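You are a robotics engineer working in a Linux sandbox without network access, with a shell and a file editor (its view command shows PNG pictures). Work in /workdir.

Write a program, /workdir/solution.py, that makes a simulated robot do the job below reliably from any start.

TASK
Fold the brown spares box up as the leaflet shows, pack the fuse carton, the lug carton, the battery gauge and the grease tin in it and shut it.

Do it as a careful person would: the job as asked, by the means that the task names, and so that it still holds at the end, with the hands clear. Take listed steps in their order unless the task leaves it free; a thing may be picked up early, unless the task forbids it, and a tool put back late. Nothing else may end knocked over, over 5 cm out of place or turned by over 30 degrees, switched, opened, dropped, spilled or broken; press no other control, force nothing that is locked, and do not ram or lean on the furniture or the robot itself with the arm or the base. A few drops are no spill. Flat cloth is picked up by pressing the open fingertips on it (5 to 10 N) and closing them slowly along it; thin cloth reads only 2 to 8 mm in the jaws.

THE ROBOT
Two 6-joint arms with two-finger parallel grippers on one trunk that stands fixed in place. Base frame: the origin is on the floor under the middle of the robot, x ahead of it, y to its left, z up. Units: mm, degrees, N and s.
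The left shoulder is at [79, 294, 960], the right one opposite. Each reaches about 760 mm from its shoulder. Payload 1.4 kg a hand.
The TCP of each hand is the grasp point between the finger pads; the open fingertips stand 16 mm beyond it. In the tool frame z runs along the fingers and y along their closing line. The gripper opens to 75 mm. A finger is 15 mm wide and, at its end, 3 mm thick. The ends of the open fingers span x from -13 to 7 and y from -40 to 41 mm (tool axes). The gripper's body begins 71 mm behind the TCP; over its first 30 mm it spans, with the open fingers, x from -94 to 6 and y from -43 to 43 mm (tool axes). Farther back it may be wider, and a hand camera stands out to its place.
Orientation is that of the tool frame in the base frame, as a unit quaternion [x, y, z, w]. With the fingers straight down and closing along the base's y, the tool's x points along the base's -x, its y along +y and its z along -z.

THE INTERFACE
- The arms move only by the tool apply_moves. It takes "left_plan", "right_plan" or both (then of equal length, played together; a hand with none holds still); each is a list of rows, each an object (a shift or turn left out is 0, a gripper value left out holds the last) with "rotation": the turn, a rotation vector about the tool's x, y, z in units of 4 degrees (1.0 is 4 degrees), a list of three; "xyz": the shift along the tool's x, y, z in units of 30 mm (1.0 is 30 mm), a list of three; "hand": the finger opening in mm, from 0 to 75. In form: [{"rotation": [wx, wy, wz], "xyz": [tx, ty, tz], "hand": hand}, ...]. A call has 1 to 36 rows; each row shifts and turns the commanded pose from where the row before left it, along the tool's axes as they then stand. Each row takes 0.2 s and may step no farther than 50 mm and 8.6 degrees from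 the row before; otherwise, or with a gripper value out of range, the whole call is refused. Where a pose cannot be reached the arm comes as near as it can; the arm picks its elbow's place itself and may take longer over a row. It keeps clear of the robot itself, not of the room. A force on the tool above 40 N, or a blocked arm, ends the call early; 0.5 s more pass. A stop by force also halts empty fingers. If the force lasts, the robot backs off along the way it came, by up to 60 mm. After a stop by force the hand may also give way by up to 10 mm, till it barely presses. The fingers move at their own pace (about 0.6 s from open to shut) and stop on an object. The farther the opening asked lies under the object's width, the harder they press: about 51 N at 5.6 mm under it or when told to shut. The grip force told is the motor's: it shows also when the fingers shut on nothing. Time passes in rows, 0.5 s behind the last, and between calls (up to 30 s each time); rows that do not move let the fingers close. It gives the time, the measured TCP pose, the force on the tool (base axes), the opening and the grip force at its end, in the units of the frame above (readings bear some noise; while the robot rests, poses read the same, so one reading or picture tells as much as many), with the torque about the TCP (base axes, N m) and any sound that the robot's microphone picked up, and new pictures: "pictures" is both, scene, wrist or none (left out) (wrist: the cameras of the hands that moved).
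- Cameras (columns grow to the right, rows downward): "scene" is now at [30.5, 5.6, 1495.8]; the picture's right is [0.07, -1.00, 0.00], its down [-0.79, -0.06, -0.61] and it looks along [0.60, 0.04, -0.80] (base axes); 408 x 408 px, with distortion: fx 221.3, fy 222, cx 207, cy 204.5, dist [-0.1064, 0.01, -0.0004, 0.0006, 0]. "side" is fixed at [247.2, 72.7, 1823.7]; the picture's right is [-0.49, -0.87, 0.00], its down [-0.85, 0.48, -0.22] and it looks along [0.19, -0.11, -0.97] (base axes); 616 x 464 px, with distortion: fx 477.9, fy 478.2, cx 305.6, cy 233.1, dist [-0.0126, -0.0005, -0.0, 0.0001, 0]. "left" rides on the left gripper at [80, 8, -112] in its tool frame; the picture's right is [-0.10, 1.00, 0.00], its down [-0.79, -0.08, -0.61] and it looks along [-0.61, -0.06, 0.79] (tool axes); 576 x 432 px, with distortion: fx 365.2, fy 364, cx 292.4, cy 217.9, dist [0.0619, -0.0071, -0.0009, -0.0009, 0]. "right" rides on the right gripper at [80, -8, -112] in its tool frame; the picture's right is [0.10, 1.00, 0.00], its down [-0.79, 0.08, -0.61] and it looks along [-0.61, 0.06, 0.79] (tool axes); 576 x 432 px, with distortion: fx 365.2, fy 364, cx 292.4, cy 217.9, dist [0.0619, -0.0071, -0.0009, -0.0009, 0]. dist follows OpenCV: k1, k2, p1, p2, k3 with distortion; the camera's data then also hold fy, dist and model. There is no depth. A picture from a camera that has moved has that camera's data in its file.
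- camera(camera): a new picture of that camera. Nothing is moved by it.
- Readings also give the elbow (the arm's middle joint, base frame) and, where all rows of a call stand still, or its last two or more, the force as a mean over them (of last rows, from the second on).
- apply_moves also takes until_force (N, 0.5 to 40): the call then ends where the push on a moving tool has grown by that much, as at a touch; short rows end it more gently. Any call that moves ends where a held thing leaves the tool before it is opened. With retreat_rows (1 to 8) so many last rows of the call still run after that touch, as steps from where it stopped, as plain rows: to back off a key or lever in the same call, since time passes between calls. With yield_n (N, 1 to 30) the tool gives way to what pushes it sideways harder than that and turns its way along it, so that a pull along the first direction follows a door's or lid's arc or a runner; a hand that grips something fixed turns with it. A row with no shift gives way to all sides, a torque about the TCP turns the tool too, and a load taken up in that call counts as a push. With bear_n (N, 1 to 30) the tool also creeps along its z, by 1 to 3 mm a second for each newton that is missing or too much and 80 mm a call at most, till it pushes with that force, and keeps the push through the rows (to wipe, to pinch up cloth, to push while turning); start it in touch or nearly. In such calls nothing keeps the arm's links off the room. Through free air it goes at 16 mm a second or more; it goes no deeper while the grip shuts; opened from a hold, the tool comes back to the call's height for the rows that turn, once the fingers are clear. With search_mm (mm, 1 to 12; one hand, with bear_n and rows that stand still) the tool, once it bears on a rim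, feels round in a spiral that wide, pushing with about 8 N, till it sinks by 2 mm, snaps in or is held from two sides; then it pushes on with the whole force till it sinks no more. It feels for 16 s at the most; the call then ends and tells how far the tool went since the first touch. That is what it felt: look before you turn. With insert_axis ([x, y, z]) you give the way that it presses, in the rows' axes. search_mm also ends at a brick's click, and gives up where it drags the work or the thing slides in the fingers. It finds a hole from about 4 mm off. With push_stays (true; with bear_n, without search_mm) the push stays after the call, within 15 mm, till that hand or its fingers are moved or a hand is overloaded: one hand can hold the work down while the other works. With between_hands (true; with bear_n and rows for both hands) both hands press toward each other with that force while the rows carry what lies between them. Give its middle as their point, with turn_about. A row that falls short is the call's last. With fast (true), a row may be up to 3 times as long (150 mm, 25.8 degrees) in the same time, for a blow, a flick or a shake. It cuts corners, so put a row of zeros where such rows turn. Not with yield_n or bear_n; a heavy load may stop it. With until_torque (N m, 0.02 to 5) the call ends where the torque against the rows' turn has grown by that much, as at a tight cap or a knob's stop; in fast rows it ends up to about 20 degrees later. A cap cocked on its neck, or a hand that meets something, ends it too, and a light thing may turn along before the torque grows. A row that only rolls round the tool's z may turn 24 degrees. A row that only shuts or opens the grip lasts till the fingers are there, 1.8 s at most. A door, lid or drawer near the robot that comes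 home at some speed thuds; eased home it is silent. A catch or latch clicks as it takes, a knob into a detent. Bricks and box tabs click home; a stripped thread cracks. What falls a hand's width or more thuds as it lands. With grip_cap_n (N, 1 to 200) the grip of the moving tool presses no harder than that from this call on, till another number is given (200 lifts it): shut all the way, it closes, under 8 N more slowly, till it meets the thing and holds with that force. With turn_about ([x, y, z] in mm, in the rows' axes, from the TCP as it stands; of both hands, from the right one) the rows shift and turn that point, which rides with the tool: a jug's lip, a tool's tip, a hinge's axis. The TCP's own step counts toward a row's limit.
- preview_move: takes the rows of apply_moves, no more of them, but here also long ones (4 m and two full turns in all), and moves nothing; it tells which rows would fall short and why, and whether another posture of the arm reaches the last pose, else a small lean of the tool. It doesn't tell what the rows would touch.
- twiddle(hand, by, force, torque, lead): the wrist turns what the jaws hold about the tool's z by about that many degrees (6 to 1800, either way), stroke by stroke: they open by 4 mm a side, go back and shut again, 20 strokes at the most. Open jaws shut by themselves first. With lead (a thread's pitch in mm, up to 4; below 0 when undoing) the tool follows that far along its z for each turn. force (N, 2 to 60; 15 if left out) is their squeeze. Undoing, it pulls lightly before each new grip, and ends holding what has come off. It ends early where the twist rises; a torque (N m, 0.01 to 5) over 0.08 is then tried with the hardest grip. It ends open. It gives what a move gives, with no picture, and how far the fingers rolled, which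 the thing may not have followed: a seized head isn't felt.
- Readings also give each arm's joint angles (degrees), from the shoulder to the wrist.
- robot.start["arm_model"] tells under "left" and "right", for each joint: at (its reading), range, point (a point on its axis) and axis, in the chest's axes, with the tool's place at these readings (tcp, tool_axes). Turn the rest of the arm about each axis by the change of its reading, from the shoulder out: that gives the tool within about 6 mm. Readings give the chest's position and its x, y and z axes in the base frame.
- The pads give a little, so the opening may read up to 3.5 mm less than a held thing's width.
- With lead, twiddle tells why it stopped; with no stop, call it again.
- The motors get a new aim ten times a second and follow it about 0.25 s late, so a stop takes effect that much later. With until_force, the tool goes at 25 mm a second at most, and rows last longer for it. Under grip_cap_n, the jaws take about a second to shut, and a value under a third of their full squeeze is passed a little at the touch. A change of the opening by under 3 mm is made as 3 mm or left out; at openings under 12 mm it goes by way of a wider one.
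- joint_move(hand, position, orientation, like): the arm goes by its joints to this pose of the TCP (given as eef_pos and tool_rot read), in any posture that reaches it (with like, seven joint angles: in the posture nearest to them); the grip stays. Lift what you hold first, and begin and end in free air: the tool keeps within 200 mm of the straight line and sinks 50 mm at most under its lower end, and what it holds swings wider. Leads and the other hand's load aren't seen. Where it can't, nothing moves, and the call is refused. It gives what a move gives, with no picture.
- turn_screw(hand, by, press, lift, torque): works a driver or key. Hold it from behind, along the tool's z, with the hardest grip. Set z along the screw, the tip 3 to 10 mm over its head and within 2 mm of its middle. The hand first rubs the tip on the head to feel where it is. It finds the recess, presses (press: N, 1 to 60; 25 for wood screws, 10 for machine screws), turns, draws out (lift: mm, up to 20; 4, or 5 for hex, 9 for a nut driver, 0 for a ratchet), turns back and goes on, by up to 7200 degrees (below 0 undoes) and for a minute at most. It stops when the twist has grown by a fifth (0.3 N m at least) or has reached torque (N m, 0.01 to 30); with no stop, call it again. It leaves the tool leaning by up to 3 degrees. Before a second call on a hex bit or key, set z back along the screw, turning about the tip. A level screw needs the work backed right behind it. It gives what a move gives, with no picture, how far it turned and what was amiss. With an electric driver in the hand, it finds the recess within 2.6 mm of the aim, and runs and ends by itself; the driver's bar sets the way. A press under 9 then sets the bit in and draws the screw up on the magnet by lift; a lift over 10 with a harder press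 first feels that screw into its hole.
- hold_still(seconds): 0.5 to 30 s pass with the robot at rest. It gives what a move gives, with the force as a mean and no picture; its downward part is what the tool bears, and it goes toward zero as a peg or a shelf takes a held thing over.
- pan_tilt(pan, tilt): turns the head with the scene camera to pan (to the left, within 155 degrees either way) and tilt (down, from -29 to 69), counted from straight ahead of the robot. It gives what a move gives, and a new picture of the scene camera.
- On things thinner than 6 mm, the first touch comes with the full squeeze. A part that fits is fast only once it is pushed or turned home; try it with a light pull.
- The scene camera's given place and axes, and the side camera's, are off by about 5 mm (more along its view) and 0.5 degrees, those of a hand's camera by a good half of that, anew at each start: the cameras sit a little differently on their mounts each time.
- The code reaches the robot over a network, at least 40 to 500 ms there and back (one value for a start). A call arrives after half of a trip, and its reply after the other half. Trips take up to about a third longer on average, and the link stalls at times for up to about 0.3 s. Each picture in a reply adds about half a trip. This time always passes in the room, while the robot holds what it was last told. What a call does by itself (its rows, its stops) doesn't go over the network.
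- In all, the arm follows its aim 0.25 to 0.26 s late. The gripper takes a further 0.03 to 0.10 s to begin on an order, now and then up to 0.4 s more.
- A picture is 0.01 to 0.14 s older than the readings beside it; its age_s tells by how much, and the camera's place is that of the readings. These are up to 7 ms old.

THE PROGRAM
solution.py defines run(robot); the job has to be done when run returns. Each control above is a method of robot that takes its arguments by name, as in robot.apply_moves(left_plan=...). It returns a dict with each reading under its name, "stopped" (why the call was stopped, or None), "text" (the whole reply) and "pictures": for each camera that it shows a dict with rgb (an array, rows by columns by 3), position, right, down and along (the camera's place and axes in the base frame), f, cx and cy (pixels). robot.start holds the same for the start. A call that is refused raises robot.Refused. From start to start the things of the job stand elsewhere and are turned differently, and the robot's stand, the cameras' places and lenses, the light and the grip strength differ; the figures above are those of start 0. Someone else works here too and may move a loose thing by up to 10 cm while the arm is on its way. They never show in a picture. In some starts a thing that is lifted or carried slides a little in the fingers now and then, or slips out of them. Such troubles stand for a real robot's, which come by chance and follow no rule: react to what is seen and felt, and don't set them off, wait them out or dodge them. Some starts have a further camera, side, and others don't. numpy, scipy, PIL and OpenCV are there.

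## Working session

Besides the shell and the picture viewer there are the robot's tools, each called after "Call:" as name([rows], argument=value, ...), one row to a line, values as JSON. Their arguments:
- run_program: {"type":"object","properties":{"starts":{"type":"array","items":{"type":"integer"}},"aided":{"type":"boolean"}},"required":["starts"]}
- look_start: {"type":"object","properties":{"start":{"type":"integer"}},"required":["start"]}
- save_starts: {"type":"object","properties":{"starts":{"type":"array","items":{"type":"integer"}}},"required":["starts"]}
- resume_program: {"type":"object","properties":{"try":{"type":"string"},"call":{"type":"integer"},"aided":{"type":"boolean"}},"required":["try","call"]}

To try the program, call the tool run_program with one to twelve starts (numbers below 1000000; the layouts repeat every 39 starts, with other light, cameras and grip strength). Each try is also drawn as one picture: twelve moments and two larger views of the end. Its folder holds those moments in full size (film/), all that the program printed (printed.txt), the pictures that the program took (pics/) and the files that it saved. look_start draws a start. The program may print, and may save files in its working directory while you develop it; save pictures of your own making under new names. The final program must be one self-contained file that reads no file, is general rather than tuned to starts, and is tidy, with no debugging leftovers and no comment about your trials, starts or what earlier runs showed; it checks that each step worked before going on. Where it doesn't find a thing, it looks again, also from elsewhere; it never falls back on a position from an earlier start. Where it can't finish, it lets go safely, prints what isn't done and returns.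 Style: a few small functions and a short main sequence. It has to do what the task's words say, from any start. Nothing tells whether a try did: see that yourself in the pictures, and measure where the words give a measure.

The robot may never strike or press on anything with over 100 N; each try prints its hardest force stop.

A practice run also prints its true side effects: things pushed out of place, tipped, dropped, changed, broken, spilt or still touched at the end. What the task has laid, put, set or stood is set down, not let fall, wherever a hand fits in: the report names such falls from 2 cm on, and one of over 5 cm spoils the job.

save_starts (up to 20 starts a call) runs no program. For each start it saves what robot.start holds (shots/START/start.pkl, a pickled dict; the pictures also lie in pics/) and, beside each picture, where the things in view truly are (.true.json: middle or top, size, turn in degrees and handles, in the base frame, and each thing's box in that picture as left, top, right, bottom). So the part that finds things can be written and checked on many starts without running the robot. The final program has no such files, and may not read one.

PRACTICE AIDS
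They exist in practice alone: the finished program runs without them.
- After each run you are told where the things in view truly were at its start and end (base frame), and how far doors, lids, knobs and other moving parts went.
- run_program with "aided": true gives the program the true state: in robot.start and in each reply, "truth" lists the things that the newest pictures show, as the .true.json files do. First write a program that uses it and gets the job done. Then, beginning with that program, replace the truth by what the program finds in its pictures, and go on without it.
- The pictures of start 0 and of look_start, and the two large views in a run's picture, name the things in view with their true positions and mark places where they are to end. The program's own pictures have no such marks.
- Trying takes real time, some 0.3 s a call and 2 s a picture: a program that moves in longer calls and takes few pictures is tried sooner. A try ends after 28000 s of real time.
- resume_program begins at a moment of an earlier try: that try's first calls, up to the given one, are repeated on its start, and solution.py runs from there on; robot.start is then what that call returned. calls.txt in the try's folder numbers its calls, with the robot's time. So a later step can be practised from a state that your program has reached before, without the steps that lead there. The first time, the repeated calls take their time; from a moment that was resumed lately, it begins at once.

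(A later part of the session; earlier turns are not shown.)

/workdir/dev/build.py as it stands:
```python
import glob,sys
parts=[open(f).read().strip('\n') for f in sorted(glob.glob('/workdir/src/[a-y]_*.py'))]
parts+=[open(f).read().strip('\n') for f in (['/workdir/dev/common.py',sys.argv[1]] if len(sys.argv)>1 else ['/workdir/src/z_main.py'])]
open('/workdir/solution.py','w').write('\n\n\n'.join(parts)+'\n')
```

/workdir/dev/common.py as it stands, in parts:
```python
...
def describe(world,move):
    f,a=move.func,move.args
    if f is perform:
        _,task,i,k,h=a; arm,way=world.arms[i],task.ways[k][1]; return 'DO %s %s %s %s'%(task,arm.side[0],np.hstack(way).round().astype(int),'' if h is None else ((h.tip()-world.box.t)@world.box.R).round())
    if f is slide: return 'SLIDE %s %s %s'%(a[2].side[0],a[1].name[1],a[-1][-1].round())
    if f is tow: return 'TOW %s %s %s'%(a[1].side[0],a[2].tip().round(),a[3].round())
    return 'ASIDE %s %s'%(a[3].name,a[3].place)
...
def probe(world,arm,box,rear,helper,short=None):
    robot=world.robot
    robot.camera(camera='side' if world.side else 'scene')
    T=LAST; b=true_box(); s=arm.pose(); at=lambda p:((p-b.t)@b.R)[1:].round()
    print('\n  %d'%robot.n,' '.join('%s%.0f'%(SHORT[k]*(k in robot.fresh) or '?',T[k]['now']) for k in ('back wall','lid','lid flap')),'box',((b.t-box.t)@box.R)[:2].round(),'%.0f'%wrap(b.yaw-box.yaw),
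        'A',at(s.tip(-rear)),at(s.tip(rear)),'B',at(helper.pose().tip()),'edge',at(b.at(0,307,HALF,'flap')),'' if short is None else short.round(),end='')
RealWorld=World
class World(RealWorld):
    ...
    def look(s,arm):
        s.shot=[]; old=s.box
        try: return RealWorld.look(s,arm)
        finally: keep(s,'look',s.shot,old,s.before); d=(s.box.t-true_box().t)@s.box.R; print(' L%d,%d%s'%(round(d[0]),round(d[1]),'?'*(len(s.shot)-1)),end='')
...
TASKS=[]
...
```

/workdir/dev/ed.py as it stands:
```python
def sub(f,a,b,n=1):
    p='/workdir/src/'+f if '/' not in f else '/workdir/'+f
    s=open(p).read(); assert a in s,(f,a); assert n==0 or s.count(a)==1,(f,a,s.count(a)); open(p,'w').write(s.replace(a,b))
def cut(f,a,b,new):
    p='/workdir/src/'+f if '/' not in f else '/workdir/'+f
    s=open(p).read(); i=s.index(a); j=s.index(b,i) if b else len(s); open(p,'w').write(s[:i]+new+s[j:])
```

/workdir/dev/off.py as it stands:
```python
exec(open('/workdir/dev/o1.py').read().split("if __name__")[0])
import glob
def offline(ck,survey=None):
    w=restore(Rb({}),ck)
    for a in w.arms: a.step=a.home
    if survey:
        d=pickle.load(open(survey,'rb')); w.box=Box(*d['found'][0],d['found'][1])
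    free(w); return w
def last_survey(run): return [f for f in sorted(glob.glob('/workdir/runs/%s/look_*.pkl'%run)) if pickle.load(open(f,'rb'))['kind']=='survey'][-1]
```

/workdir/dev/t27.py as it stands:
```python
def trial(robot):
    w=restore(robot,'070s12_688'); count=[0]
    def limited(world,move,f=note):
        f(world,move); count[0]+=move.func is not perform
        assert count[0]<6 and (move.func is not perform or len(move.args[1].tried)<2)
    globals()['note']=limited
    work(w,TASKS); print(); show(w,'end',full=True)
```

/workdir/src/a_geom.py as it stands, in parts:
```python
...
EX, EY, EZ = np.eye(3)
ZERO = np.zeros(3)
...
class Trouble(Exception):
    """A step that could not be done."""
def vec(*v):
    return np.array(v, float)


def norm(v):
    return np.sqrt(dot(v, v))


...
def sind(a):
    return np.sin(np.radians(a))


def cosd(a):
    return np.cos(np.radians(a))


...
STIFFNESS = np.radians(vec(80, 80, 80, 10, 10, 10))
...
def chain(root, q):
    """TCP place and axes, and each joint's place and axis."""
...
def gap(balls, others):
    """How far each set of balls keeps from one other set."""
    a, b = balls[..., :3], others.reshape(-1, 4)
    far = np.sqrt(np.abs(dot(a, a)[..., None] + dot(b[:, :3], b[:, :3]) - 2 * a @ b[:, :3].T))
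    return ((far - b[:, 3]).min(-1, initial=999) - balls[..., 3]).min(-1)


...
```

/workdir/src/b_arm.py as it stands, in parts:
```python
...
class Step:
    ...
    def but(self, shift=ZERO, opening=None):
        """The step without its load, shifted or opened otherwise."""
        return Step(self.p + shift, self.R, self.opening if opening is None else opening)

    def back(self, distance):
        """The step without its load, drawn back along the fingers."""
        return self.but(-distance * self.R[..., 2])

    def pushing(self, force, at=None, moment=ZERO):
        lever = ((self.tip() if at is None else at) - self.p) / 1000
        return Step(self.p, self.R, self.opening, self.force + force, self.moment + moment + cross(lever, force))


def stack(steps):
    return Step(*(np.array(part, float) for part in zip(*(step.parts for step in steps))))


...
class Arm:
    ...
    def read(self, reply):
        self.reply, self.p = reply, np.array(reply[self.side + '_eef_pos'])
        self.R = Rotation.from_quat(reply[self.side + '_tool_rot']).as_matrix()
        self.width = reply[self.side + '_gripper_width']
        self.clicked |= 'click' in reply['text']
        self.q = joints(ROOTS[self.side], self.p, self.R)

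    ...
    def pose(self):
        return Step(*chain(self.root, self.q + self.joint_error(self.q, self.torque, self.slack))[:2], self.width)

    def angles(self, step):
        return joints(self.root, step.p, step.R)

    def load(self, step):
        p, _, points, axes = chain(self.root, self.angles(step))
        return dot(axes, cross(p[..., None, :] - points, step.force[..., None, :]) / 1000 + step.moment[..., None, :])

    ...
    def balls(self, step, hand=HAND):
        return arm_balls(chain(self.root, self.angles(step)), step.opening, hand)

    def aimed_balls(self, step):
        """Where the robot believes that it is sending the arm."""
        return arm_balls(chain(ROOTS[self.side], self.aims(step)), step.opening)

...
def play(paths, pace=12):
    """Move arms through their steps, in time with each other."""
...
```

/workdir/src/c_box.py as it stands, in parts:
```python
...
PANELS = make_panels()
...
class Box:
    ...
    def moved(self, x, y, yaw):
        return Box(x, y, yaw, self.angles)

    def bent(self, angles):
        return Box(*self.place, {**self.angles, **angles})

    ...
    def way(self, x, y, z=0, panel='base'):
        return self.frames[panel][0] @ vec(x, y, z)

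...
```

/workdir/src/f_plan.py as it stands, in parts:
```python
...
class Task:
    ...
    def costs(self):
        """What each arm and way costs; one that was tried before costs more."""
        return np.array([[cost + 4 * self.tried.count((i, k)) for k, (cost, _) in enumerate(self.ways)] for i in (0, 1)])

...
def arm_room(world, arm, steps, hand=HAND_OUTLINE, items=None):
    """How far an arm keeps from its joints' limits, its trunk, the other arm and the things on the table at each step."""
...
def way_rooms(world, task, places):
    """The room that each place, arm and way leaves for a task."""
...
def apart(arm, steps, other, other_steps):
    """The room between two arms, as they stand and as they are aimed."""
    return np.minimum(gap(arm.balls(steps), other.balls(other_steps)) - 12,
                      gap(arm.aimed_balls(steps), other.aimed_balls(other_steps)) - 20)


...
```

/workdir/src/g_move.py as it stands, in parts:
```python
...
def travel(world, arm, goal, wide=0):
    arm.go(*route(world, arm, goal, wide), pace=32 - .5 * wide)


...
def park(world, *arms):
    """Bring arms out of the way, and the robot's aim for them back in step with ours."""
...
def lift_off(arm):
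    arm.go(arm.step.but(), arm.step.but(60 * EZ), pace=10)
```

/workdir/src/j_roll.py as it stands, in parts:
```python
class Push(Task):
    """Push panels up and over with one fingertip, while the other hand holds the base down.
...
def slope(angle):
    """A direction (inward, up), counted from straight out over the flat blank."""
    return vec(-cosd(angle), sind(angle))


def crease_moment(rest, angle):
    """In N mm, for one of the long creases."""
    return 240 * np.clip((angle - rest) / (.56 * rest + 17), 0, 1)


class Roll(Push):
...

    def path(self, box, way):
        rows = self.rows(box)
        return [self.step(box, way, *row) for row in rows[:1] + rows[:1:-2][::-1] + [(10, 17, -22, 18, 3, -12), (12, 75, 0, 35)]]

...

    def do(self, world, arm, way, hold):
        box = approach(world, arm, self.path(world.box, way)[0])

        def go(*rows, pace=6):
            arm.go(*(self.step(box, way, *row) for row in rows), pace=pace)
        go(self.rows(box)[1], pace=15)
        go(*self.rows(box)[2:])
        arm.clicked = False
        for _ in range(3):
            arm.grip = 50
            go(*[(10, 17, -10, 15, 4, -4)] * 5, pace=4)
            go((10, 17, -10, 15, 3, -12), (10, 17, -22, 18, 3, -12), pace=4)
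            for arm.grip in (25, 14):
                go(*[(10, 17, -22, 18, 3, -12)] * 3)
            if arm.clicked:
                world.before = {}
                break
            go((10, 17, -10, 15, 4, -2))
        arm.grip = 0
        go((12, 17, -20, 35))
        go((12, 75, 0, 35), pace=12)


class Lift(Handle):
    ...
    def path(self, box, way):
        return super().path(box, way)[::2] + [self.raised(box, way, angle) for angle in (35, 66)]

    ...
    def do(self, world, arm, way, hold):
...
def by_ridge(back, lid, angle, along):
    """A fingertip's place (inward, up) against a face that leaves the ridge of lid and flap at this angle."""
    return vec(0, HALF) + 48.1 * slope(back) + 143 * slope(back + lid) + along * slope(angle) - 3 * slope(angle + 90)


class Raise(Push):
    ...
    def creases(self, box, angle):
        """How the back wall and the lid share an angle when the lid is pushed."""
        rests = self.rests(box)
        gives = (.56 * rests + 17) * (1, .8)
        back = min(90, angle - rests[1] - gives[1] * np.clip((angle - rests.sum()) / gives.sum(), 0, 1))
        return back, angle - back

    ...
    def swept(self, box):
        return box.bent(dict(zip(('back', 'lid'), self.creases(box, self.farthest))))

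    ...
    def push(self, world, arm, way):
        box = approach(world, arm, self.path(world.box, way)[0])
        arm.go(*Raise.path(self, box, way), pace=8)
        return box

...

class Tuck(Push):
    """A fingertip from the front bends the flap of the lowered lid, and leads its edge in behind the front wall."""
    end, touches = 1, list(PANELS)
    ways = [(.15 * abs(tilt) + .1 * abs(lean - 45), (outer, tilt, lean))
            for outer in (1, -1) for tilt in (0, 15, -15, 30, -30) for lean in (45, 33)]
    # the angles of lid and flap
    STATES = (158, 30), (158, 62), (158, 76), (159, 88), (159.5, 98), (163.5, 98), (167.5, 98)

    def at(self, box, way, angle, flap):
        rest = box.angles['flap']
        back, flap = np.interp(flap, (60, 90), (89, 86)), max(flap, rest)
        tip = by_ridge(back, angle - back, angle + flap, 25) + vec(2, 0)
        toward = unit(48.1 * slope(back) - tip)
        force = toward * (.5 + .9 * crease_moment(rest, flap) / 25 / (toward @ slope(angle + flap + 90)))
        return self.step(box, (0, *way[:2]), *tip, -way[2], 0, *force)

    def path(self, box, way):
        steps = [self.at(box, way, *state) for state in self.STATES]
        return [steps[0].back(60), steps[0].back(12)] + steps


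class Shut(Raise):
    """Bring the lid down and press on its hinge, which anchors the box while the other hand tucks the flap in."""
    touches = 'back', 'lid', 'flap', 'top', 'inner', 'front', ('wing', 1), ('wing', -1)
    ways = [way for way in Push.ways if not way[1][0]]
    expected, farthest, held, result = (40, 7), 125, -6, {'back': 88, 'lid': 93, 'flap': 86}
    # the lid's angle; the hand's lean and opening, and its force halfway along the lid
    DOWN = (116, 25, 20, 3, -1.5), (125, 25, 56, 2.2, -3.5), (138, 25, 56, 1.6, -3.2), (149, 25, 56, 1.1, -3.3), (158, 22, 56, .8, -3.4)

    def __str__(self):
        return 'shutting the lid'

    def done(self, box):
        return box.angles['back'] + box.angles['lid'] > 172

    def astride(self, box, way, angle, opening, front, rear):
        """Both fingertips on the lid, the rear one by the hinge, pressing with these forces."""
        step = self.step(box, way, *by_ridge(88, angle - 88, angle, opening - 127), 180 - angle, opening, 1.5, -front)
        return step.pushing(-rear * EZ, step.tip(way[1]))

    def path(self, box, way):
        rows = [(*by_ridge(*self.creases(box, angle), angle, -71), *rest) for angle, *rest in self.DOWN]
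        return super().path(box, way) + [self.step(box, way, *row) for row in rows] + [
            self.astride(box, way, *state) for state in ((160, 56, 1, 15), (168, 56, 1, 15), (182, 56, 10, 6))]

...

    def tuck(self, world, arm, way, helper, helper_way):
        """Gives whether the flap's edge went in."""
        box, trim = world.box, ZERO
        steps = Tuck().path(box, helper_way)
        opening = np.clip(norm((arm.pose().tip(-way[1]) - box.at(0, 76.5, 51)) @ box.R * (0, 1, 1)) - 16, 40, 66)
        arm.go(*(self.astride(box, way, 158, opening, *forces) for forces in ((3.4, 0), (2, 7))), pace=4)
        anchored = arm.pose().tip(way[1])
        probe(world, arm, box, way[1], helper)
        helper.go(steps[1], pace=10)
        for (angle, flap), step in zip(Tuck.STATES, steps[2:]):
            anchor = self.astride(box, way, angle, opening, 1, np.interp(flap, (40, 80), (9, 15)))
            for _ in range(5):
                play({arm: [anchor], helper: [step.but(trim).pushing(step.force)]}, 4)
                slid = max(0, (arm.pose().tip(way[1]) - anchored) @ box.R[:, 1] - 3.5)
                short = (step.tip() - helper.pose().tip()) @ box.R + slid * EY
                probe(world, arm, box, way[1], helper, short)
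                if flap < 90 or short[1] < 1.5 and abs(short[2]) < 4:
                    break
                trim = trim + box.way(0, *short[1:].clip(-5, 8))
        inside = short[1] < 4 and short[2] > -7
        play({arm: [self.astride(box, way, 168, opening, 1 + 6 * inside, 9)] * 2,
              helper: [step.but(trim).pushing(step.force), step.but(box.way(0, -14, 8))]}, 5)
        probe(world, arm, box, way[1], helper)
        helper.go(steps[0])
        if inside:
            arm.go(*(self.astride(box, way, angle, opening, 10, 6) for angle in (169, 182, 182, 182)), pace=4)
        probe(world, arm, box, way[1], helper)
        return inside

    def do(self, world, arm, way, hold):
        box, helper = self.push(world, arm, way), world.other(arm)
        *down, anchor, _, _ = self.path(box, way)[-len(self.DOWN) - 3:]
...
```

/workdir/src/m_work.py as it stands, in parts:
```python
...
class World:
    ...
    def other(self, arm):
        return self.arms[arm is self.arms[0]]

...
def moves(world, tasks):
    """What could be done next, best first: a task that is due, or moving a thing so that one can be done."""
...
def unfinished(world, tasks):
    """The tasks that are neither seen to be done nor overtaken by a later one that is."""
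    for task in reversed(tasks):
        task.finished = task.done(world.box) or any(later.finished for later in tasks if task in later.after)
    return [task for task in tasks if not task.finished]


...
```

View /workdir/runs/071_start12/film.png

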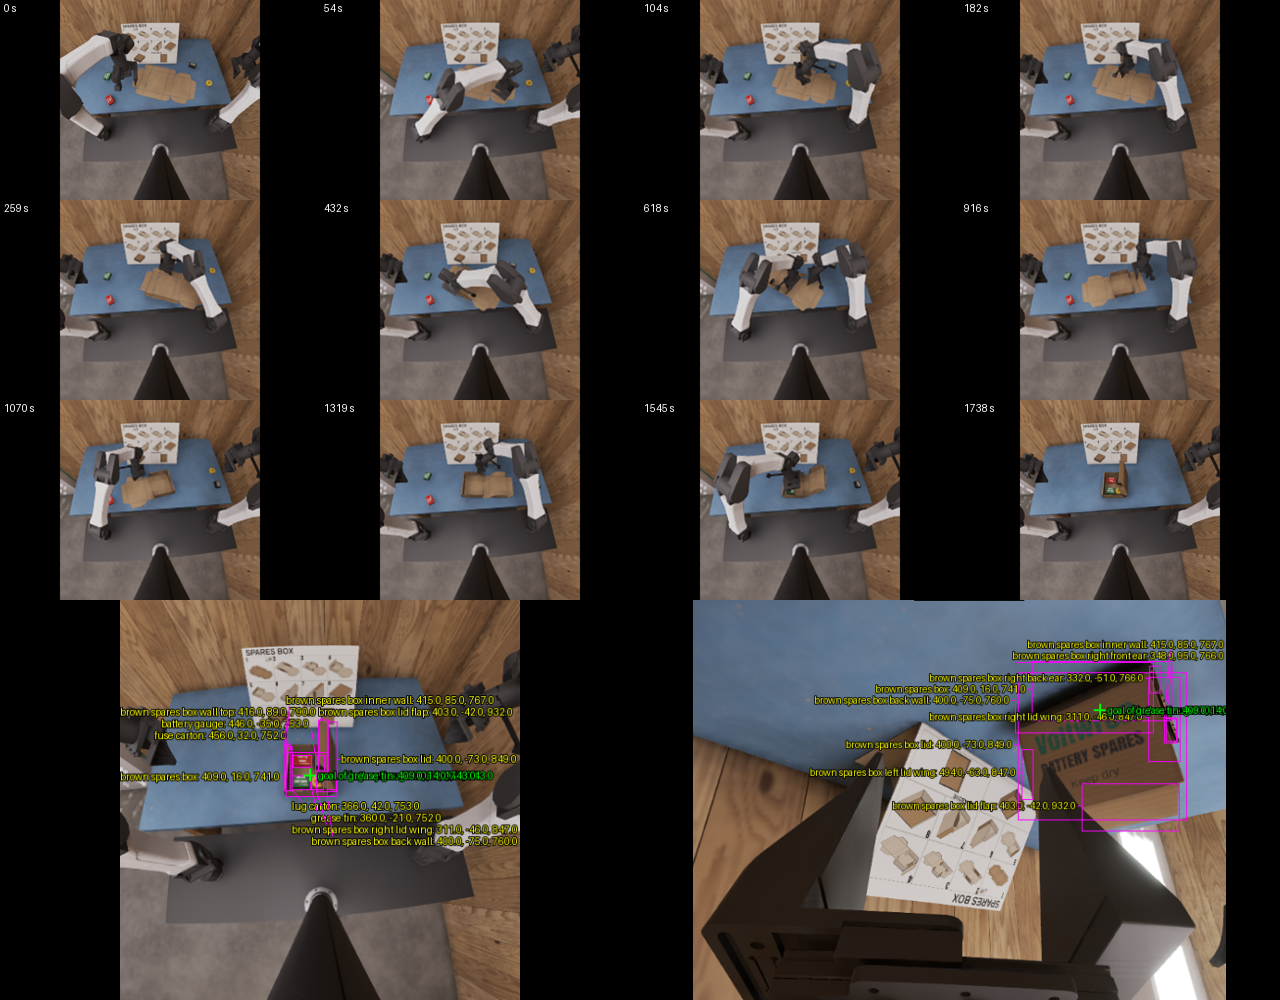

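```bash
cd /workdir && cat dev/ed.py && cat > /tmp/e.py <<'EOF'
import sys; sys.path.insert(0,'/workdir/dev')
from ed import *
f='/workdir/src/j_roll.py'
s=open(f).read()
a=s.index("    # the angles of lid and flap\n"); b=s.index("    def path(self, box, way):\n        steps = [self.at")
s=s[:a]+'''    # the angles of lid and flap
    STATES = (158, 30), (158, 60), (158, 72), (158, 84), (159, 96), (163, 100), (169, 100)

    def at(self, box, way, angle, flap):
        """The fingertip on the flap's face, pushing so that the flap bends while the lid stays."""
        flap = max(flap, box.angles['flap'])
        across = max(1, .75 * crease_moment(box.angles['flap'], flap) / 23)
        along = (across * (23 + 143 * cosd(flap)) - 120) / (143 * sind(flap))
        tip = by_ridge(89, angle - 89, angle + flap, 23) + vec(2, 0)
        force = across * slope(angle + flap + 90) - along * slope(angle + flap)
        return self.step(box, (0, *way[:2]), *tip, -way[2], 0, *force)

'''+s[b:]
a=s.index("    def astride(self, box, way, angle"); b=s.index("    def path(self, box, way):\n        rows = [(*by_ridge")
s=s[:a]+'''    def astride(self, box, way, angle, opening, front, rear, forward=1):
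        """Both fingertips on the lid, the rear one by the hinge, pressing down and forward with these forces."""
        step = self.step(box, way, *by_ridge(89, angle - 89, angle, opening - 131), 180 - angle, opening, 0, -front)
        return step.pushing(box.way(0, -forward, -rear), step.tip(way[1]))

'''+s[b:]
s=s.replace("((160, 56, 1, 15), (168, 56, 1, 15), (182, 56, 10, 6))","((160, 56, 1, 8, 8), (168, 56, 1, 8, 8), (182, 56, 10, 6))")
a=s.index("    def tuck(self, world"); b=s.index("    def do(self, world, arm, way, hold):\n        box, helper = self.push")
s=s[:a]+'''    def tuck(self, world, arm, way, helper, helper_way):
        """The hands squeeze hinge and flap together, and lower the lid; gives whether the flap's edge went in."""
        box, trim = world.box, ZERO
        steps = Tuck().path(box, helper_way)
        opening = np.clip(norm((arm.pose().tip(-way[1]) - box.at(0, 76.5, 51)) @ box.R * (0, 1, 1)) - 12, 40, 66)
        arm.go(*(self.astride(box, way, 158, opening, *forces) for forces in ((3, 0), (2.5, 2))), pace=4)
        anchored = arm.pose().tip(way[1])
        probe(world, arm, box, way[1], helper)
        helper.go(steps[1], pace=10)
        for (angle, flap), step in zip(Tuck.STATES, steps[2:]):
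            for further in np.arange(7) * 1.2 * (angle > 165):
                squeeze = (step.force + .15 * trim) @ box.R[:, 1]
                play({arm: [self.astride(box, way, angle, opening, 1, 2 + .7 * squeeze, squeeze)],
                      helper: [step.but(trim).pushing(step.force)]}, 4)
                slid = (arm.pose().tip(way[1]) - anchored) @ box.R[:, 1]
                short = (step.tip() - helper.pose().tip()) @ box.R + (further + slid - np.clip(slid, -1, 3)) * EY
                probe(world, arm, box, way[1], helper, np.r_[short, slid, squeeze])
                if flap < 80 or (short[2] > -5 if angle > 165 else short[1] < 2 and abs(short[2]) < 4):
                    break
                trim = trim + box.way(0, np.clip(short[1], -5, 8), np.clip(short[2], -5, 5) * (angle < 160))
        inside = short[1] < 6 and short[2] > -6
        play({arm: [self.astride(box, way, 169, opening, 1 + 5 * inside, 5)] * 2,
              helper: [step.but(), step.but(box.way(0, -14, 8))]}, 5)
        probe(world, arm, box, way[1], helper)
        helper.go(steps[0])
        if inside:
            arm.go(*(self.astride(box, way, angle, opening, 10, 6) for angle in (169, 182, 182, 182)), pace=4)
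        probe(world, arm, box, way[1], helper)
        return inside

'''+s[b:]
open(f,'w').write(s)
EOF
python3 /tmp/e.py && python3 dev/build.py dev/t27.py && cat /tmp/o1a.txt | tail -n +17
```

```text
def sub(f,a,b,n=1):
    p='/workdir/src/'+f if '/' not in f else '/workdir/'+f
    s=open(p).read(); assert a in s,(f,a); assert n==0 or s.count(a)==1,(f,a,s.count(a)); open(p,'w').write(s.replace(a,b))
def cut(f,a,b,new):
    p='/workdir/src/'+f if '/' not in f else '/workdir/'+f
    s=open(p).read(); i=s.index(a); j=s.index(b,i) if b else len(s); open(p,'w').write(s[:i]+new+s[j:])
16 e290 89s nd9 (fus 480,448)TPW.PWE.e.e..eTRPPW..PW.LUKKKKS
```

Call:
resume_program(try="070_start12", call=688, aided=true)

```text
start 12: the program ran to its end; ended at 1736 s after 48 calls; force stops 0; side effects: none; picture: runs/072_start12/film.png
truly, at the start (base frame, mm): brown spares box middle [452.0, -10.0, 741.0], turned 160.0 degrees; fuse carton middle [320.0, 346.0, 749.0], turned -150.0 degrees; brown spares box inside top [451.0, -12.0, 743.0], turned 160.0 degrees; lug carton middle [531.0, 390.0, 750.0], turned 166.0 degrees; battery gauge middle [582.0, -325.0, 750.0], turned -118.0 degrees; grease tin middle [401.0, -422.0, 749.0], turned 86.0 degrees; brown spares box right front ear middle [373.0, 126.0, 741.0], turned to -0.0 degrees (shut 90.0, open 0.0); brown spares box right side middle [338.0, 30.0, 741.0], turned to 0.0 degrees (shut 90.0, open 0.0); brown spares box front wall middle [486.0, 85.0, 741.0], turned to -0.0 degrees (shut 90.0, open 0.0); brown spares box wall top middle [495.0, 110.0, 741.0], turned to -0.0 degrees (shut 90.0, open 0.0); brown spares box inner wall middle [504.0, 136.0, 741.0], turned to 0.0 degrees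 (shut 90.0, open 0.0); brown spares box right back ear middle [305.0, -64.0, 741.0], turned to 0.0 degrees (shut 90.0, open 0.0); brown spares box lid flap middle [355.0, -281.0, 741.0], turned to 0.0 degrees (shut 90.0, open 0.0); brown spares box back wall middle [418.0, -105.0, 741.0], turned to -0.0 degrees (shut 90.0, open 0.0); brown spares box right lid wing middle [281.0, -161.0, 741.0], turned to 0.0 degrees (shut 90.0, open 0.0); brown spares box left front ear middle [600.0, 46.0, 741.0], turned to -0.0 degrees (shut 90.0, open 0.0)
truly, at the end (base frame, mm): brown spares box middle [409.0, 17.0, 741.0], turned 174.0 degrees; fuse carton middle [456.0, 33.0, 752.0], turned 84.0 degrees; brown spares box inside top [409.0, 15.0, 743.0], turned 174.0 degrees; lug carton middle [366.0, 44.0, 753.0], turned 84.0 degrees; battery gauge middle [446.0, -33.0, 753.0], turned -6.0 degrees; grease tin middle [361.0, -20.0, 752.0], turned 140.0 degrees; brown spares box lid flap middle [404.0, -37.0, 931.0], turned to 28.9 degrees (shut 90.0, open 0.0); brown spares box lid middle [400.0, -70.0, 848.0], turned to 53.6 degrees (shut 90.0, open 0.0); brown spares box wall top middle [416.0, 90.0, 790.0], turned to 80.6 degrees (shut 90.0, open 0.0); brown spares box right front ear middle [348.0, 96.0, 766.0], turned to 89.6 degrees (shut 90.0, open 0.0); brown spares box right lid wing middle [312.0, -42.0, 846.0], turned to 92.8 degrees (shut 90.0, open 0.0); brown spares box front wall middle [416.0, 93.0, 766.0], turned to 89.5 degrees (shut 90.0, open 0.0); brown spares box inner wall middle [416.0, 86.0, 767.0], turned to 98.4 degrees (shut 90.0, open 0.0); brown spares box left lid wing middle [494.0, -60.0, 846.0], turned to 89.4 degrees (shut 90.0, open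 0.0); brown spares box back wall middle [400.0, -74.0, 761.0], turned to 52.0 degrees (shut 90.0, open 0.0); brown spares box right back ear middle [332.0, -50.0, 766.0], turned to 88.1 degrees (shut 90.0, open 0.0)
truly, parts that move: brown spares box right front ear turns from 90 (shut) to 0 (open) degrees: -0 at the start, -0 to 89.6 on the way, 89.6 at the end; brown spares box right side turns from 90 (shut) to 0 (open) degrees: 0 at the start, 0 to 88.9 on the way, 88.9 at the end; brown spares box front wall turns from 90 (shut) to 0 (open) degrees: -0 at the start, -0 to 89.5 on the way, 89.5 at the end; brown spares box wall top turns from 90 (shut) to 0 (open) degrees: -0 at the start, -0 to 80.6 on the way, 80.6 at the end; brown spares box inner wall turns from 90 (shut) to 0 (open) degrees: 0 at the start, 0 to 98.4 on the way, 98.4 at the end; brown spares box right back ear turns from 90 (shut) to 0 (open) degrees: 0 at the start, 0 to 90.1 on the way, 88.1 at the end; brown spares box lid flap turns from 90 (shut) to 0 (open) degrees: 0 at the start, 0 to 56.3 on the way, 28.9 at the end; brown spares box back wall turns from 90 (shut) to 0 (open) degrees: -0 at the start, -0 to 90.6 on the way, 52 at the end
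```

```bash
cd /workdir && dev/q 072 12 250
```

```text
 [409,15,174 iw=98 wt=81 fw=90 rfe=90 lfe=90 rbe=90 lbe=90 rs=89 ls=90 bw=40 lid=9 flap=46 rw=93 lw=90]
691 t1665 shutting the lid r [ 0 -1 0] [ 32 -20 22.] L-2,-1 L-2,1
 701 bw90 lid38 ?46 box [ 2 -1.] 0 A [ 33 105.] [87 80.] B [-22 22.] edge [-52 165.] 
 705 bw90 lid38 flap46 box [ 2 -1.] 0 A [ 34 104.] [87 79.] B [-124 138.] edge [-53 165.] L-3,-1
 708 bw90 lid69 flap46 box [ 2 -1.] 0 A [12 74.] [67 53.] B [-124 138.] edge [-93 82.] 
 710 bw90 lid69 flap46 box [3 1.] -0 A [12 74.] [67 53.] B [-124 138.] edge [-93 83.] 
 713 bw90 lid68 flap46 box [3 1.] -0 A [12 74.] [68 53.] B [-80 92.] edge [-93 84.] [1 1 6 0 0.]
 715 bw90 lid69 flap51 box [3 1.] -0 A [12 74.] [67 53.] B [-77 89.] edge [-92 79.] [ 1 -0 3 -0 2.]
 717 bw90 lid72 flap56 box [3 1.] -0 A [11 74.] [66 53.] B [-72 86.] edge [-91 69.] [ 1 -2 3 -1 5.]
 719 bw90 lid76 flap47 box [ 3 -1.] -0 A [11 74.] [66 52.] B [-63 84.] edge [-96 62.] [-1 -8 2 -3 7.]
 721 bw90 lid78 flap47 box [ 3 -1.] -0 A [11 73.] [67 52.] B [-63 81.] edge [-95 58.] [-1 -4 -0 -3 7.]
 723 bw87 lid84 flap47 box [ 3 -1.] -0 A [11 68.] [68 51.] B [-62 71.] edge [-94 46.] [-1 -3 -1 -1 8.]
 725 bw87 lid89 flap35 box [ 3 -1.] -0 A [ 9 61.] [68 50.] B [-62 60.] edge [-98 40.] [-1 -4 -5 -1 8.]
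 727 bw87 lid89 flap35 box [ 3 -1.] -0 A [11 61.] [69 50.] B [-80 63.] edge [-98 40.] 
 raise Trouble('the arms cannot reach for ' + str(pending[0]))
<run_path>.Trouble: the arms cannot reach for shutting the lid
```

```bash
cd /workdir/dev && cat > x.py <<'EOF'
exec(open('off.py').read())
w=offline('070s12_688'); print(w.box.place)
box0=w.box
sh=Shut([]); tk=Tuck()
for place in (box0.place,(400,0,180),(450,30,170),(380,-20,0)):
  box=box0.moved(*place); A,B=(w.arms[1],w.arms[0]) if abs(place[2])>90 else w.arms
  for r,lean,op,fw,dn in ((90,45,0,6,8),(90,45,0,3.5,8),(70,45,0,6,9),(70,45,0,3.5,9),(65,22,53,3.5,9)):
    out=[]
    for oa in (1,-1):
      for ob in (1,-1):
        a=sh.step(box,(0,oa,0),*by_ridge(89,69,158,r-143),lean,op,fw,-dn)
        b=tk.step(box,(0,ob,0),76.5+70,54,-8,0,-6.5,0)
        ca,cb=(chain(x.root,x.angles(s)+x.load(s)/STIFFNESS)[0]-s.p for x,s in ((A,a),(B,b)))
        out.append('%d/%d r%d,%d'%(gap(A.balls(a),B.balls(b)),gap(A.aimed_balls(a),B.aimed_balls(b)),arm_room(w,A,stack([a]))[0],arm_room(w,B,stack([b]))[0]))
    print(np.round(place),r,lean,op,fw,out,(ca@box.R).round(),(cb@box.R).round())
EOF
OMP_NUM_THREADS=1 python3 x.py; tail -n +17 /tmp/o1a.txt
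```

```text
(np.float64(407.82373153464795), np.float64(22.487103774899264), np.float64(173.91660161742485))
[408.  22. 174.] 90 45 0 6 ['57/31 r-21,-78', '57/37 r-21,30', '57/11 r30,-78', '57/18 r30,30'] [  9.   1. -25.] [-4. 35.  8.]
[408.  22. 174.] 90 45 0 3.5 ['57/43 r-20,-78', '57/48 r-20,30', '57/22 r30,-78', '57/28 r30,30'] [ 10.   9. -30.] [-4. 35.  8.]
[408.  22. 174.] 70 45 0 6 ['77/53 r-25,-78', '77/58 r-25,30', '77/35 r30,-78', '77/40 r30,30'] [ 10.   3. -28.] [-4. 35.  8.]
[408.  22. 174.] 70 45 0 3.5 ['77/66 r-24,-78', '77/71 r-24,30', '77/46 r30,-78', '77/51 r30,30'] [ 11.  11. -33.] [-4. 35.  8.]
[408.  22. 174.] 65 22 53 3.5 ['62/52 r-34,-78', '63/60 r-34,30', '63/38 r30,-78', '62/45 r30,30'] [  7.   7. -26.] [-4. 35.  8.]
[400   0 180] 90 45 0 6 ['57/28 r-43,-56', '57/35 r-43,30', '57/8 r30,-56', '57/14 r30,30'] [  9.  -2. -23.] [-6. 37. 10.]
[400   0 180] 90 45 0 3.5 ['57/37 r-42,-56', '57/44 r-42,30', '57/17 r30,-56', '57/23 r30,30'] [  9.   6. -28.] [-6. 37. 10.]
[400   0 180] 70 45 0 6 ['77/47 r-49,-56', '77/54 r-49,30', '77/31 r30,-56', '77/36 r30,30'] [ 10.   0. -26.] [-6. 37. 10.]
[400   0 180] 70 45 0 3.5 ['77/58 r-49,-56', '77/66 r-49,30', '77/41 r30,-56', '77/46 r30,30'] [ 10.   8. -31.] [-6. 37. 10.]
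[400   0 180] 65 22 53 3.5 ['62/46 r-55,-56', '63/57 r-55,30', '63/32 r30,-56', '62/42 r30,30'] [  7.   4. -24.] [-6. 37. 10.]
[450  30 170] 90 45 0 6 ['57/31 r-16,-96', '57/36 r-16,30', '57/12 r30,-96', '57/17 r30,30'] [ 10.   1. -28.] [-1. 36.  7.]
[450  30 170] 90 45 0 3.5 ['57/43 r-15,-96', '57/48 r-15,30', '57/24 r30,-96', '57/28 r30,30'] [ 11.  10. -35.] [-1. 36.  7.]
[450  30 170] 70 45 0 6 ['77/54 r-19,-96', '77/58 r-19,30', '77/36 r30,-96', '77/40 r30,30'] [ 12.   3. -32.] [-1. 36.  7.]
[450  30 170] 70 45 0 3.5 ['77/68 r-19,-96', '77/72 r-19,30', '77/48 r30,-96', '77/52 r30,30'] [ 12.  12. -38.] [-1. 36.  7.]
[450  30 170] 65 22 53 3.5 ['62/52 r-29,-96', '63/60 r-29,30', '63/40 r30,-96', '62/44 r30,30'] [  8.   7. -30.] [-1. 36.  7.]
[380 -20   0] 90 45 0 6 ['57/21 r30,30', '57/16 r30,-59', '57/41 r-31,30', '57/32 r-31,-59'] [-26.   5. -27.] [ 9. 40. 14.]
[380 -20   0] 90 45 0 3.5 ['57/30 r30,30', '57/26 r30,-59', '57/50 r-30,30', '57/42 r-30,-59'] [-27.  16. -35.] [ 9. 40. 14.]
[380 -20   0] 70 45 0 6 ['77/42 r30,30', '77/38 r30,-59', '77/59 r-36,30', '77/54 r-36,-59'] [-29.   8. -30.] [ 9. 40. 14.]
[380 -20   0] 70 45 0 3.5 ['77/53 r30,30', '77/49 r30,-59', '77/71 r-35,30', '77/66 r-35,-59'] [-30.  20. -38.] [ 9. 40. 14.]
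[380 -20   0] 65 22 53 3.5 ['62/44 r30,30', '63/41 r30,-59', '63/61 r-44,30', '62/50 r-44,-59'] [-26.  13. -27.] [ 9. 40. 14.]
16 e290 89s nd9 (fus 480,448)TPW.PWE.e.e..eTRPPW..PW.LUKKKKS
17 e370 106s nd13 TPW.PWE.eE.e...TRTP.PWT.PW.LUKK(lug 448,416)K.KS
18 e278 54s nd7 TPW.PWE.ee.ET.RPPW.PW.LUKKKKS
19 e222 47s nd6 (bat 512,-448)TP.W.PWE.eEeTRPPPW.W.LUKKKKS
20 e322 57s nd6 TPW.PWE.eeTRPP.EW.PW.LUKK(lug 416,416)K(bat 416,-448)KS
```

```bash
cd /workdir && cat > /tmp/e.py <<'EOF'
import sys; sys.path.insert(0,'/workdir/dev')
from ed import *
cut('j_roll.py','class Tuck(Push)',None,'''class Tuck(Push):
    """An upright finger bends the flap of the lowered lid by its edge, till that stands inside the front wall."""
    end, touches, lid, FLAPS = 1, list(PANELS), 155, (30, 60, 75, 88, 100)
    ways = [(.15 * abs(tilt), (0, outer, tilt)) for outer in (1, -1) for tilt in (0, 15, -15, 30, -30)]

    def at(self, box, way, flap):
        flap = max(flap, box.angles['flap'])
        inward, up = by_ridge(89, self.lid - 89, self.lid + flap, 39.4)
        force = .8 * crease_moment(box.angles['flap'], flap) / 39.4 / max(.5, -sind(self.lid + flap))
        return self.step(box, way, inward, max(up - 20, 56), -6, 0, -force)

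    def path(self, box, way):
        steps = [self.at(box, way, flap) for flap in self.FLAPS]
        return [steps[0].but(box.way(0, -30, 40)), steps[0].but(box.way(0, -14))] + steps


class Shut(Raise):
    """Bring the lid down with a fingertip on its middle, and press it home while the other hand tucks the flap in."""
    touches = 'back', 'lid', 'flap', 'top', 'inner', 'front', ('wing', 1), ('wing', -1)
    ways = [way for way in Push.ways if not way[1][0]]
    expected, farthest, held, result = (40, 7), 125, -5, {'back': 88, 'lid': 93, 'flap': 86}
    # the lid's angle, and the force on it (inward, up)
    DOWN = (116, 3, -1.5), (125, 2.2, -3.5), (140, 1.6, -3.2), (Tuck.lid, 1, -3.3)

    def __str__(self):
        return 'shutting the lid'

    def done(self, box):
        return box.angles['back'] + box.angles['lid'] > 172

    def on_lid(self, box, way, angle, push, rise):
        return self.step(box, way, *by_ridge(*self.creases(box, angle), angle, -68), 27, 0, push, rise)

    def path(self, box, way):
        rows = self.DOWN + ((Tuck.lid, 7, -8), (170, 7, -14), (182, 2, -16))
        return super().path(box, way) + [self.on_lid(box, way, *row) for row in rows]

    def limits(self, world, places):
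        return way_rooms(world, Tuck(), places).max(2)[:, ::-1, None]

    def holds(self, way):
        return [(x, y, 19) for y in (-20, -34) for x in (-32, 32, -48, 48)]

    def tucking_way(self, world, arm, anchor):
        tuck, i = Tuck(), world.arms.index(arm)
        near = [apart(arm, stack(tuck.path(world.box, way)), world.other(arm), anchor).min() for _, way in tuck.ways]
        rooms = np.minimum(way_rooms(world, tuck, vec(*world.box.place)[None])[0, i], np.add(near, 12))
        return tuck.ways[np.argmax(rooms - tuck.costs()[i])][1]

    def tuck(self, box, arm, way, helper, steps):
        """The hands squeeze lid and flap together, and the lid goes down; gives whether the flap's edge went in."""
        trim, lag = ZERO, arm.pose().tip() - arm.step.tip()

        def squeeze(step, angle, down, further=0):
            force = (step.force + .17 * trim) @ box.R[:, 1]
            play({arm: [self.on_lid(box, way, angle, 1 + .8 * force, -down - .6 * force)],
                  helper: [step.but(trim).pushing(step.force + .4 * (down - 3) * EZ)]}, 4)
            slid, high = ((arm.pose().tip() - arm.step.tip() - lag) @ box.R)[1:]
            short = (step.tip() - helper.pose().tip()) @ box.R + (further + slid - np.clip(slid, -2, 3)) * EY
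            probe(WORLD, arm, box, way[1], helper, np.r_[short, slid, high, force])
            return short, high
        helper.go(*steps[1:3], pace=8)
        for step in steps[3:]:
            for _ in range(6):
                short, _ = squeeze(step, Tuck.lid, 3)
                trim = trim + box.way(0, *short[1:].clip(-5, 8) * (abs(short[1:]) > 2))
                if short[1] < (2 if step is steps[-1] else 6):
                    break
        for further in np.arange(6) * 1.2:
            short, high = squeeze(step, 174, 9, further)
            if high < 6:
                return True
            trim = trim + box.way(0, np.clip(short[1] + 1.2, 0, 6))
        return False

    def do(self, world, arm, way, hold):
        globals()['WORLD'] = world
        box, helper = self.push(world, arm, way), world.other(arm)
        *down, anchor, _, _ = self.path(box, way)[-len(self.DOWN) - 3:]
        arm.go(*down[:2], pace=6)
        helper.go(helper.step.but(), pace=4)
        helper.go(helper.step.back(55))
        world.box = self.swept(box)
        helper_way = self.tucking_way(world, helper, anchor)
        travel(world, helper, Tuck().path(box, helper_way)[0])
        arm.go(*down[2:], pace=6)
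        world.box = box.bent({'back': 89, 'lid': Tuck.lid - 89})
        box = box.moved(*world.look(helper).place)
        probe(world, arm, box, way[1], helper)
        steps = Tuck().path(box, helper_way)
        inside = self.tuck(box, arm, way, helper, steps)
        play({arm: [self.on_lid(box, way, 174, 2, -10)], helper: [helper.step.but(box.way(0, -8, 4))]}, 5)
        helper.go(steps[0])
        probe(world, arm, box, way[1], helper)
        if inside:
            arm.go(*[self.on_lid(box, way, 182, 2, -16)] * 4, pace=4)
        probe(world, arm, box, way[1], helper)
        park(world, helper)
        if not inside:
            arm.go(*(step.but() for step in down[::-1]), down[0].but(box.way(0, 50, 20)), pace=8)
            world.box = box.bent({'back': 52, 'lid': 50})
            raise Trouble('the flap did not go in')
        lift_off(arm)
''')
sub('dev/common.py',"'A',at(s.tip(-rear)),at(s.tip(rear)),","'A',at(s.tip()),")
EOF
python3 /tmp/e.py && python3 dev/build.py dev/t27.py && cd dev && cat > x.py <<'EOF'
exec(open('off.py').read())
w=offline('070s12_688'); T=unfinished(w,TASKS); print([str(t) for t in T]); m=next(filter(None,moves(w,T))); print(describe(w,m))
_,task,i,k,h=m.args; A,B=w.arms[i],w.arms[1-i]; way=task.ways[k][1]; P=task.path(w.box,way)
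hw=task.tucking_way(w,B,P[-3]); S=Tuck().path(w.box,hw); print(hw)
for s in S: print((s.tip()-w.box.t)@w.box.R,s.force@w.box.R,[round(float(gap(A.aimed_balls(a),B.aimed_balls(s)))) for a in P[-4:]])
for s in P: print((s.tip()-w.box.t)@w.box.R,s.force@w.box.R)
EOF
OMP_NUM_THREADS=1 python3 x.py
```

```text
['shutting the lid']
DO shutting the lid r [ 0 -1  0] [ 32. -20.  22.]
(0, -1, -30)
[  -0.  -118.7  119.1] [0. 0. 0.] [104, 94, 112, 135]
[  -0.  -102.7   79.1] [0. 0. 0.] [77, 65, 82, 109]
[ -0.  -88.7  79.1] [0. 0. 0.] [64, 52, 71, 97]
[ -0.  -84.8  70. ] [-0.   2.9  0. ] [48, 37, 58, 80]
[ -0.  -78.4  61.9] [-0.   4.4  0. ] [36, 24, 45, 64]
[ -0.  -71.3  56.4] [0.  5.4 0. ] [24, 13, 32, 50]
[ -0.  -63.9  56.2] [0. 5. 0.] [18, 8, 27, 45]
[ -0.  256.1 151. ] [0. 0. 0.]
[ -0.  231.1 121. ] [0. 0. 0.]
[  0.  201.1 121. ] [-0.  -0.7  0. ]
[  0.  167.9 145.9] [-0.  -1.4  0.8]
[ -0.  110.9 167.6] [ 0.  -1.6  0.2]
[ -0.   62.  169.4] [-0.  -1.6 -0.3]
[ -0.   26.6 160.8] [ 0.  -1.4 -0.7]
[  0.   47.7 117.6] [-0.  -3.  -1.5]
[ -0.   37.3 112.1] [-0.  -2.2 -3.5]
[ 0.  22.3 99.4] [-0.  -1.6 -3.2]
[ 0.  11.1 83.3] [-0.  -1.  -3.3]
[ 0.  11.1 83.3] [-0. -7. -8.]
[ 0.   4.5 64.9] [ -0.  -7. -14.]
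[-0.   2.8 49.3] [ -0.  -2. -16.]
```

```bash
cd /workdir && cat > /tmp/e.py <<'EOF'
import sys; sys.path.insert(0,'/workdir/dev')
from ed import *
sub('j_roll.py','angle, -68), 27, 0, push, rise)','angle, -76), np.interp(angle, (125, 155), (25, 38)), 0, push, rise)')
sub('j_roll.py','1 + .8 * force, -down - .6 * force)','1 + .7 * force, -down - .7 * force)')
sub('j_roll.py','((Tuck.lid, 7, -8), (170, 7, -14), (182, 2, -16))','((Tuck.lid, 5, -7), (174, 5, -13), (182, 2, -16))')
EOF
python3 /tmp/e.py && python3 dev/build.py dev/t27.py && cd dev && OMP_NUM_THREADS=1 python3 x.py | head -10
```

```text
['shutting the lid']
DO shutting the lid r [ 0 -1  0] [ 32. -20.  22.]
(0, -1, -15)
[  -0.  -118.7  119.1] [0. 0. 0.] [130, 127, 148, 166]
[   0.  -102.7   79.1] [0. 0. 0.] [103, 99, 116, 139]
[  0.  -88.7  79.1] [0. 0. 0.] [89, 85, 104, 125]
[ -0.  -84.8  70. ] [-0.   2.9  0. ] [73, 69, 88, 110]
[  0.  -78.4  61.9] [-0.   4.4  0. ] [60, 56, 75, 94]
[ -0.  -71.3  56.4] [0.  5.4 0. ] [48, 42, 64, 81]
[  0.  -63.9  56.2] [0. 5. 0.] [42, 37, 59, 75]
```

Call:
resume_program(try="070_start12", call=688, aided=true)

```text
start 12: the program ran to its end; ended at 1732 s after 41 calls; force stops 0; side effects: none; picture: runs/073_start12/film.png
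truly, at the start (base frame, mm): brown spares box middle [452.0, -10.0, 741.0], turned 160.0 degrees; fuse carton middle [320.0, 346.0, 749.0], turned -150.0 degrees; brown spares box inside top [451.0, -12.0, 743.0], turned 160.0 degrees; lug carton middle [531.0, 390.0, 750.0], turned 166.0 degrees; battery gauge middle [582.0, -325.0, 750.0], turned -118.0 degrees; grease tin middle [401.0, -422.0, 749.0], turned 86.0 degrees; brown spares box right front ear middle [373.0, 126.0, 741.0], turned to -0.0 degrees (shut 90.0, open 0.0); brown spares box right side middle [338.0, 30.0, 741.0], turned to 0.0 degrees (shut 90.0, open 0.0); brown spares box front wall middle [486.0, 85.0, 741.0], turned to -0.0 degrees (shut 90.0, open 0.0); brown spares box wall top middle [495.0, 110.0, 741.0], turned to -0.0 degrees (shut 90.0, open 0.0); brown spares box inner wall middle [504.0, 136.0, 741.0], turned to 0.0 degrees (shut 90.0, open 0.0); brown spares box right back ear middle [305.0, -64.0, 741.0], turned to 0.0 degrees (shut 90.0, open 0.0); brown spares box lid flap middle [355.0, -281.0, 741.0], turned to 0.0 degrees (shut 90.0, open 0.0); brown spares box back wall middle [418.0, -105.0, 741.0], turned to -0.0 degrees (shut 90.0, open 0.0); brown spares box right lid wing middle [281.0, -161.0, 741.0], turned to 0.0 degrees (shut 90.0, open 0.0); brown spares box left front ear middle [600.0, 46.0, 741.0], turned to -0.0 degrees (shut 90.0, open 0.0)
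truly, at the end (base frame, mm): brown spares box middle [408.0, 16.0, 741.0], turned 175.0 degrees; brown spares box inside top [408.0, 14.0, 743.0], turned 175.0 degrees; brown spares box wall top middle [415.0, 89.0, 790.0], turned to 80.7 degrees (shut 90.0, open 0.0); brown spares box right front ear middle [348.0, 95.0, 766.0], turned to 89.6 degrees (shut 90.0, open 0.0); brown spares box front wall middle [416.0, 92.0, 766.0], turned to 89.5 degrees (shut 90.0, open 0.0); brown spares box inner wall middle [415.0, 85.0, 767.0], turned to 98.3 degrees (shut 90.0, open 0.0); brown spares box back wall middle [401.0, -61.0, 766.0], turned to 87.5 degrees (shut 90.0, open 0.0); brown spares box right side middle [312.0, 25.0, 766.0], turned to 89.8 degrees (shut 90.0, open 0.0); brown spares box right lid wing middle [317.0, 20.0, 768.0], turned to 92.6 degrees (shut 90.0, open 0.0)
truly, parts that move: brown spares box right front ear turns from 90 (shut) to 0 (open) degrees: -0 at the start, -0 to 89.6 on the way, 89.6 at the end; brown spares box right side turns from 90 (shut) to 0 (open) degrees: 0 at the start, 0 to 89.8 on the way, 89.8 at the end; brown spares box front wall turns from 90 (shut) to 0 (open) degrees: -0 at the start, -0 to 89.5 on the way, 89.5 at the end; brown spares box wall top turns from 90 (shut) to 0 (open) degrees: -0 at the start, -0 to 80.7 on the way, 80.7 at the end; brown spares box inner wall turns from 90 (shut) to 0 (open) degrees: 0 at the start, 0 to 98.4 on the way, 98.3 at the end; brown spares box right back ear turns from 90 (shut) to 0 (open) degrees: 0 at the start, 0 to 90.1 on the way, 90.1 at the end; brown spares box lid flap turns from 90 (shut) to 0 (open) degrees: 0 at the start, 0 to 101.1 on the way, 84.6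 at the end; brown spares box back wall turns from 90 (shut) to 0 (open) degrees: -0 at the start, -0 to 90.6 on the way, 87.5 at the end
```

```bash
cd /workdir && dev/q 073 12 250
```

```text
 [409,15,174 iw=98 wt=81 fw=90 rfe=90 lfe=90 rbe=90 lbe=90 rs=89 ls=90 bw=40 lid=9 flap=46 rw=93 lw=90]
691 t1665 shutting the lid r [ 0 -1 0] [ 32 -20 22.] L-2,-1 L-2,0 L-1,-1
 706 bw90 lid69 flap46 box [1 1.] 0 A [16 73.] B [-119 119.] edge [-94 82.] 
 709 bw90 lid70 flap63 box [1 1.] 0 A [15 72.] B [-92 66.] edge [-87 71.] [-0 6 4 1 -1 3.]
 711 bw90 lid70 flap86 box [1 1.] 0 A [15 72.] B [-79 57.] edge [-75 62.] [-0 -1 5 1 -1 5.]
 713 bw90 lid71 flap101 box [1 1.] 0 A [15 72.] B [-68 58.] edge [-64 57.] [-1 -4 -1 1 -1 6.]
 715 bw87 lid74 flap101 box [2 2.] 1 A [16 71.] B [-66 59.] edge [-62 56.] [-1 0 -3 2 -2 5.]
 717 bw91 lid92 flap88 box [2 1.] 1 A [12 48.] B [-33 68.] edge [-66 3.] [ 5 -30 -12 3 -4 5.]
 720 bw90 lid92 flap88 box [2 1.] 1 A [11 49.] B [-121 119.] edge [-66 3.] 
 722 bw90 lid92 flap88 box [2 1.] 1 A [11 48.] B [-121 119.] edge [-66 4.] [bw=88 lid=92 flap=85] {e-4,-1,-1 lid=98}
 end[408,16,175 iw=98 wt=81 fw=90 rfe=90 lfe=90 rbe=90 lbe=90 rs=90 ls=90 bw=88 lid=92 flap=85 rw=93 lw=90]
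```

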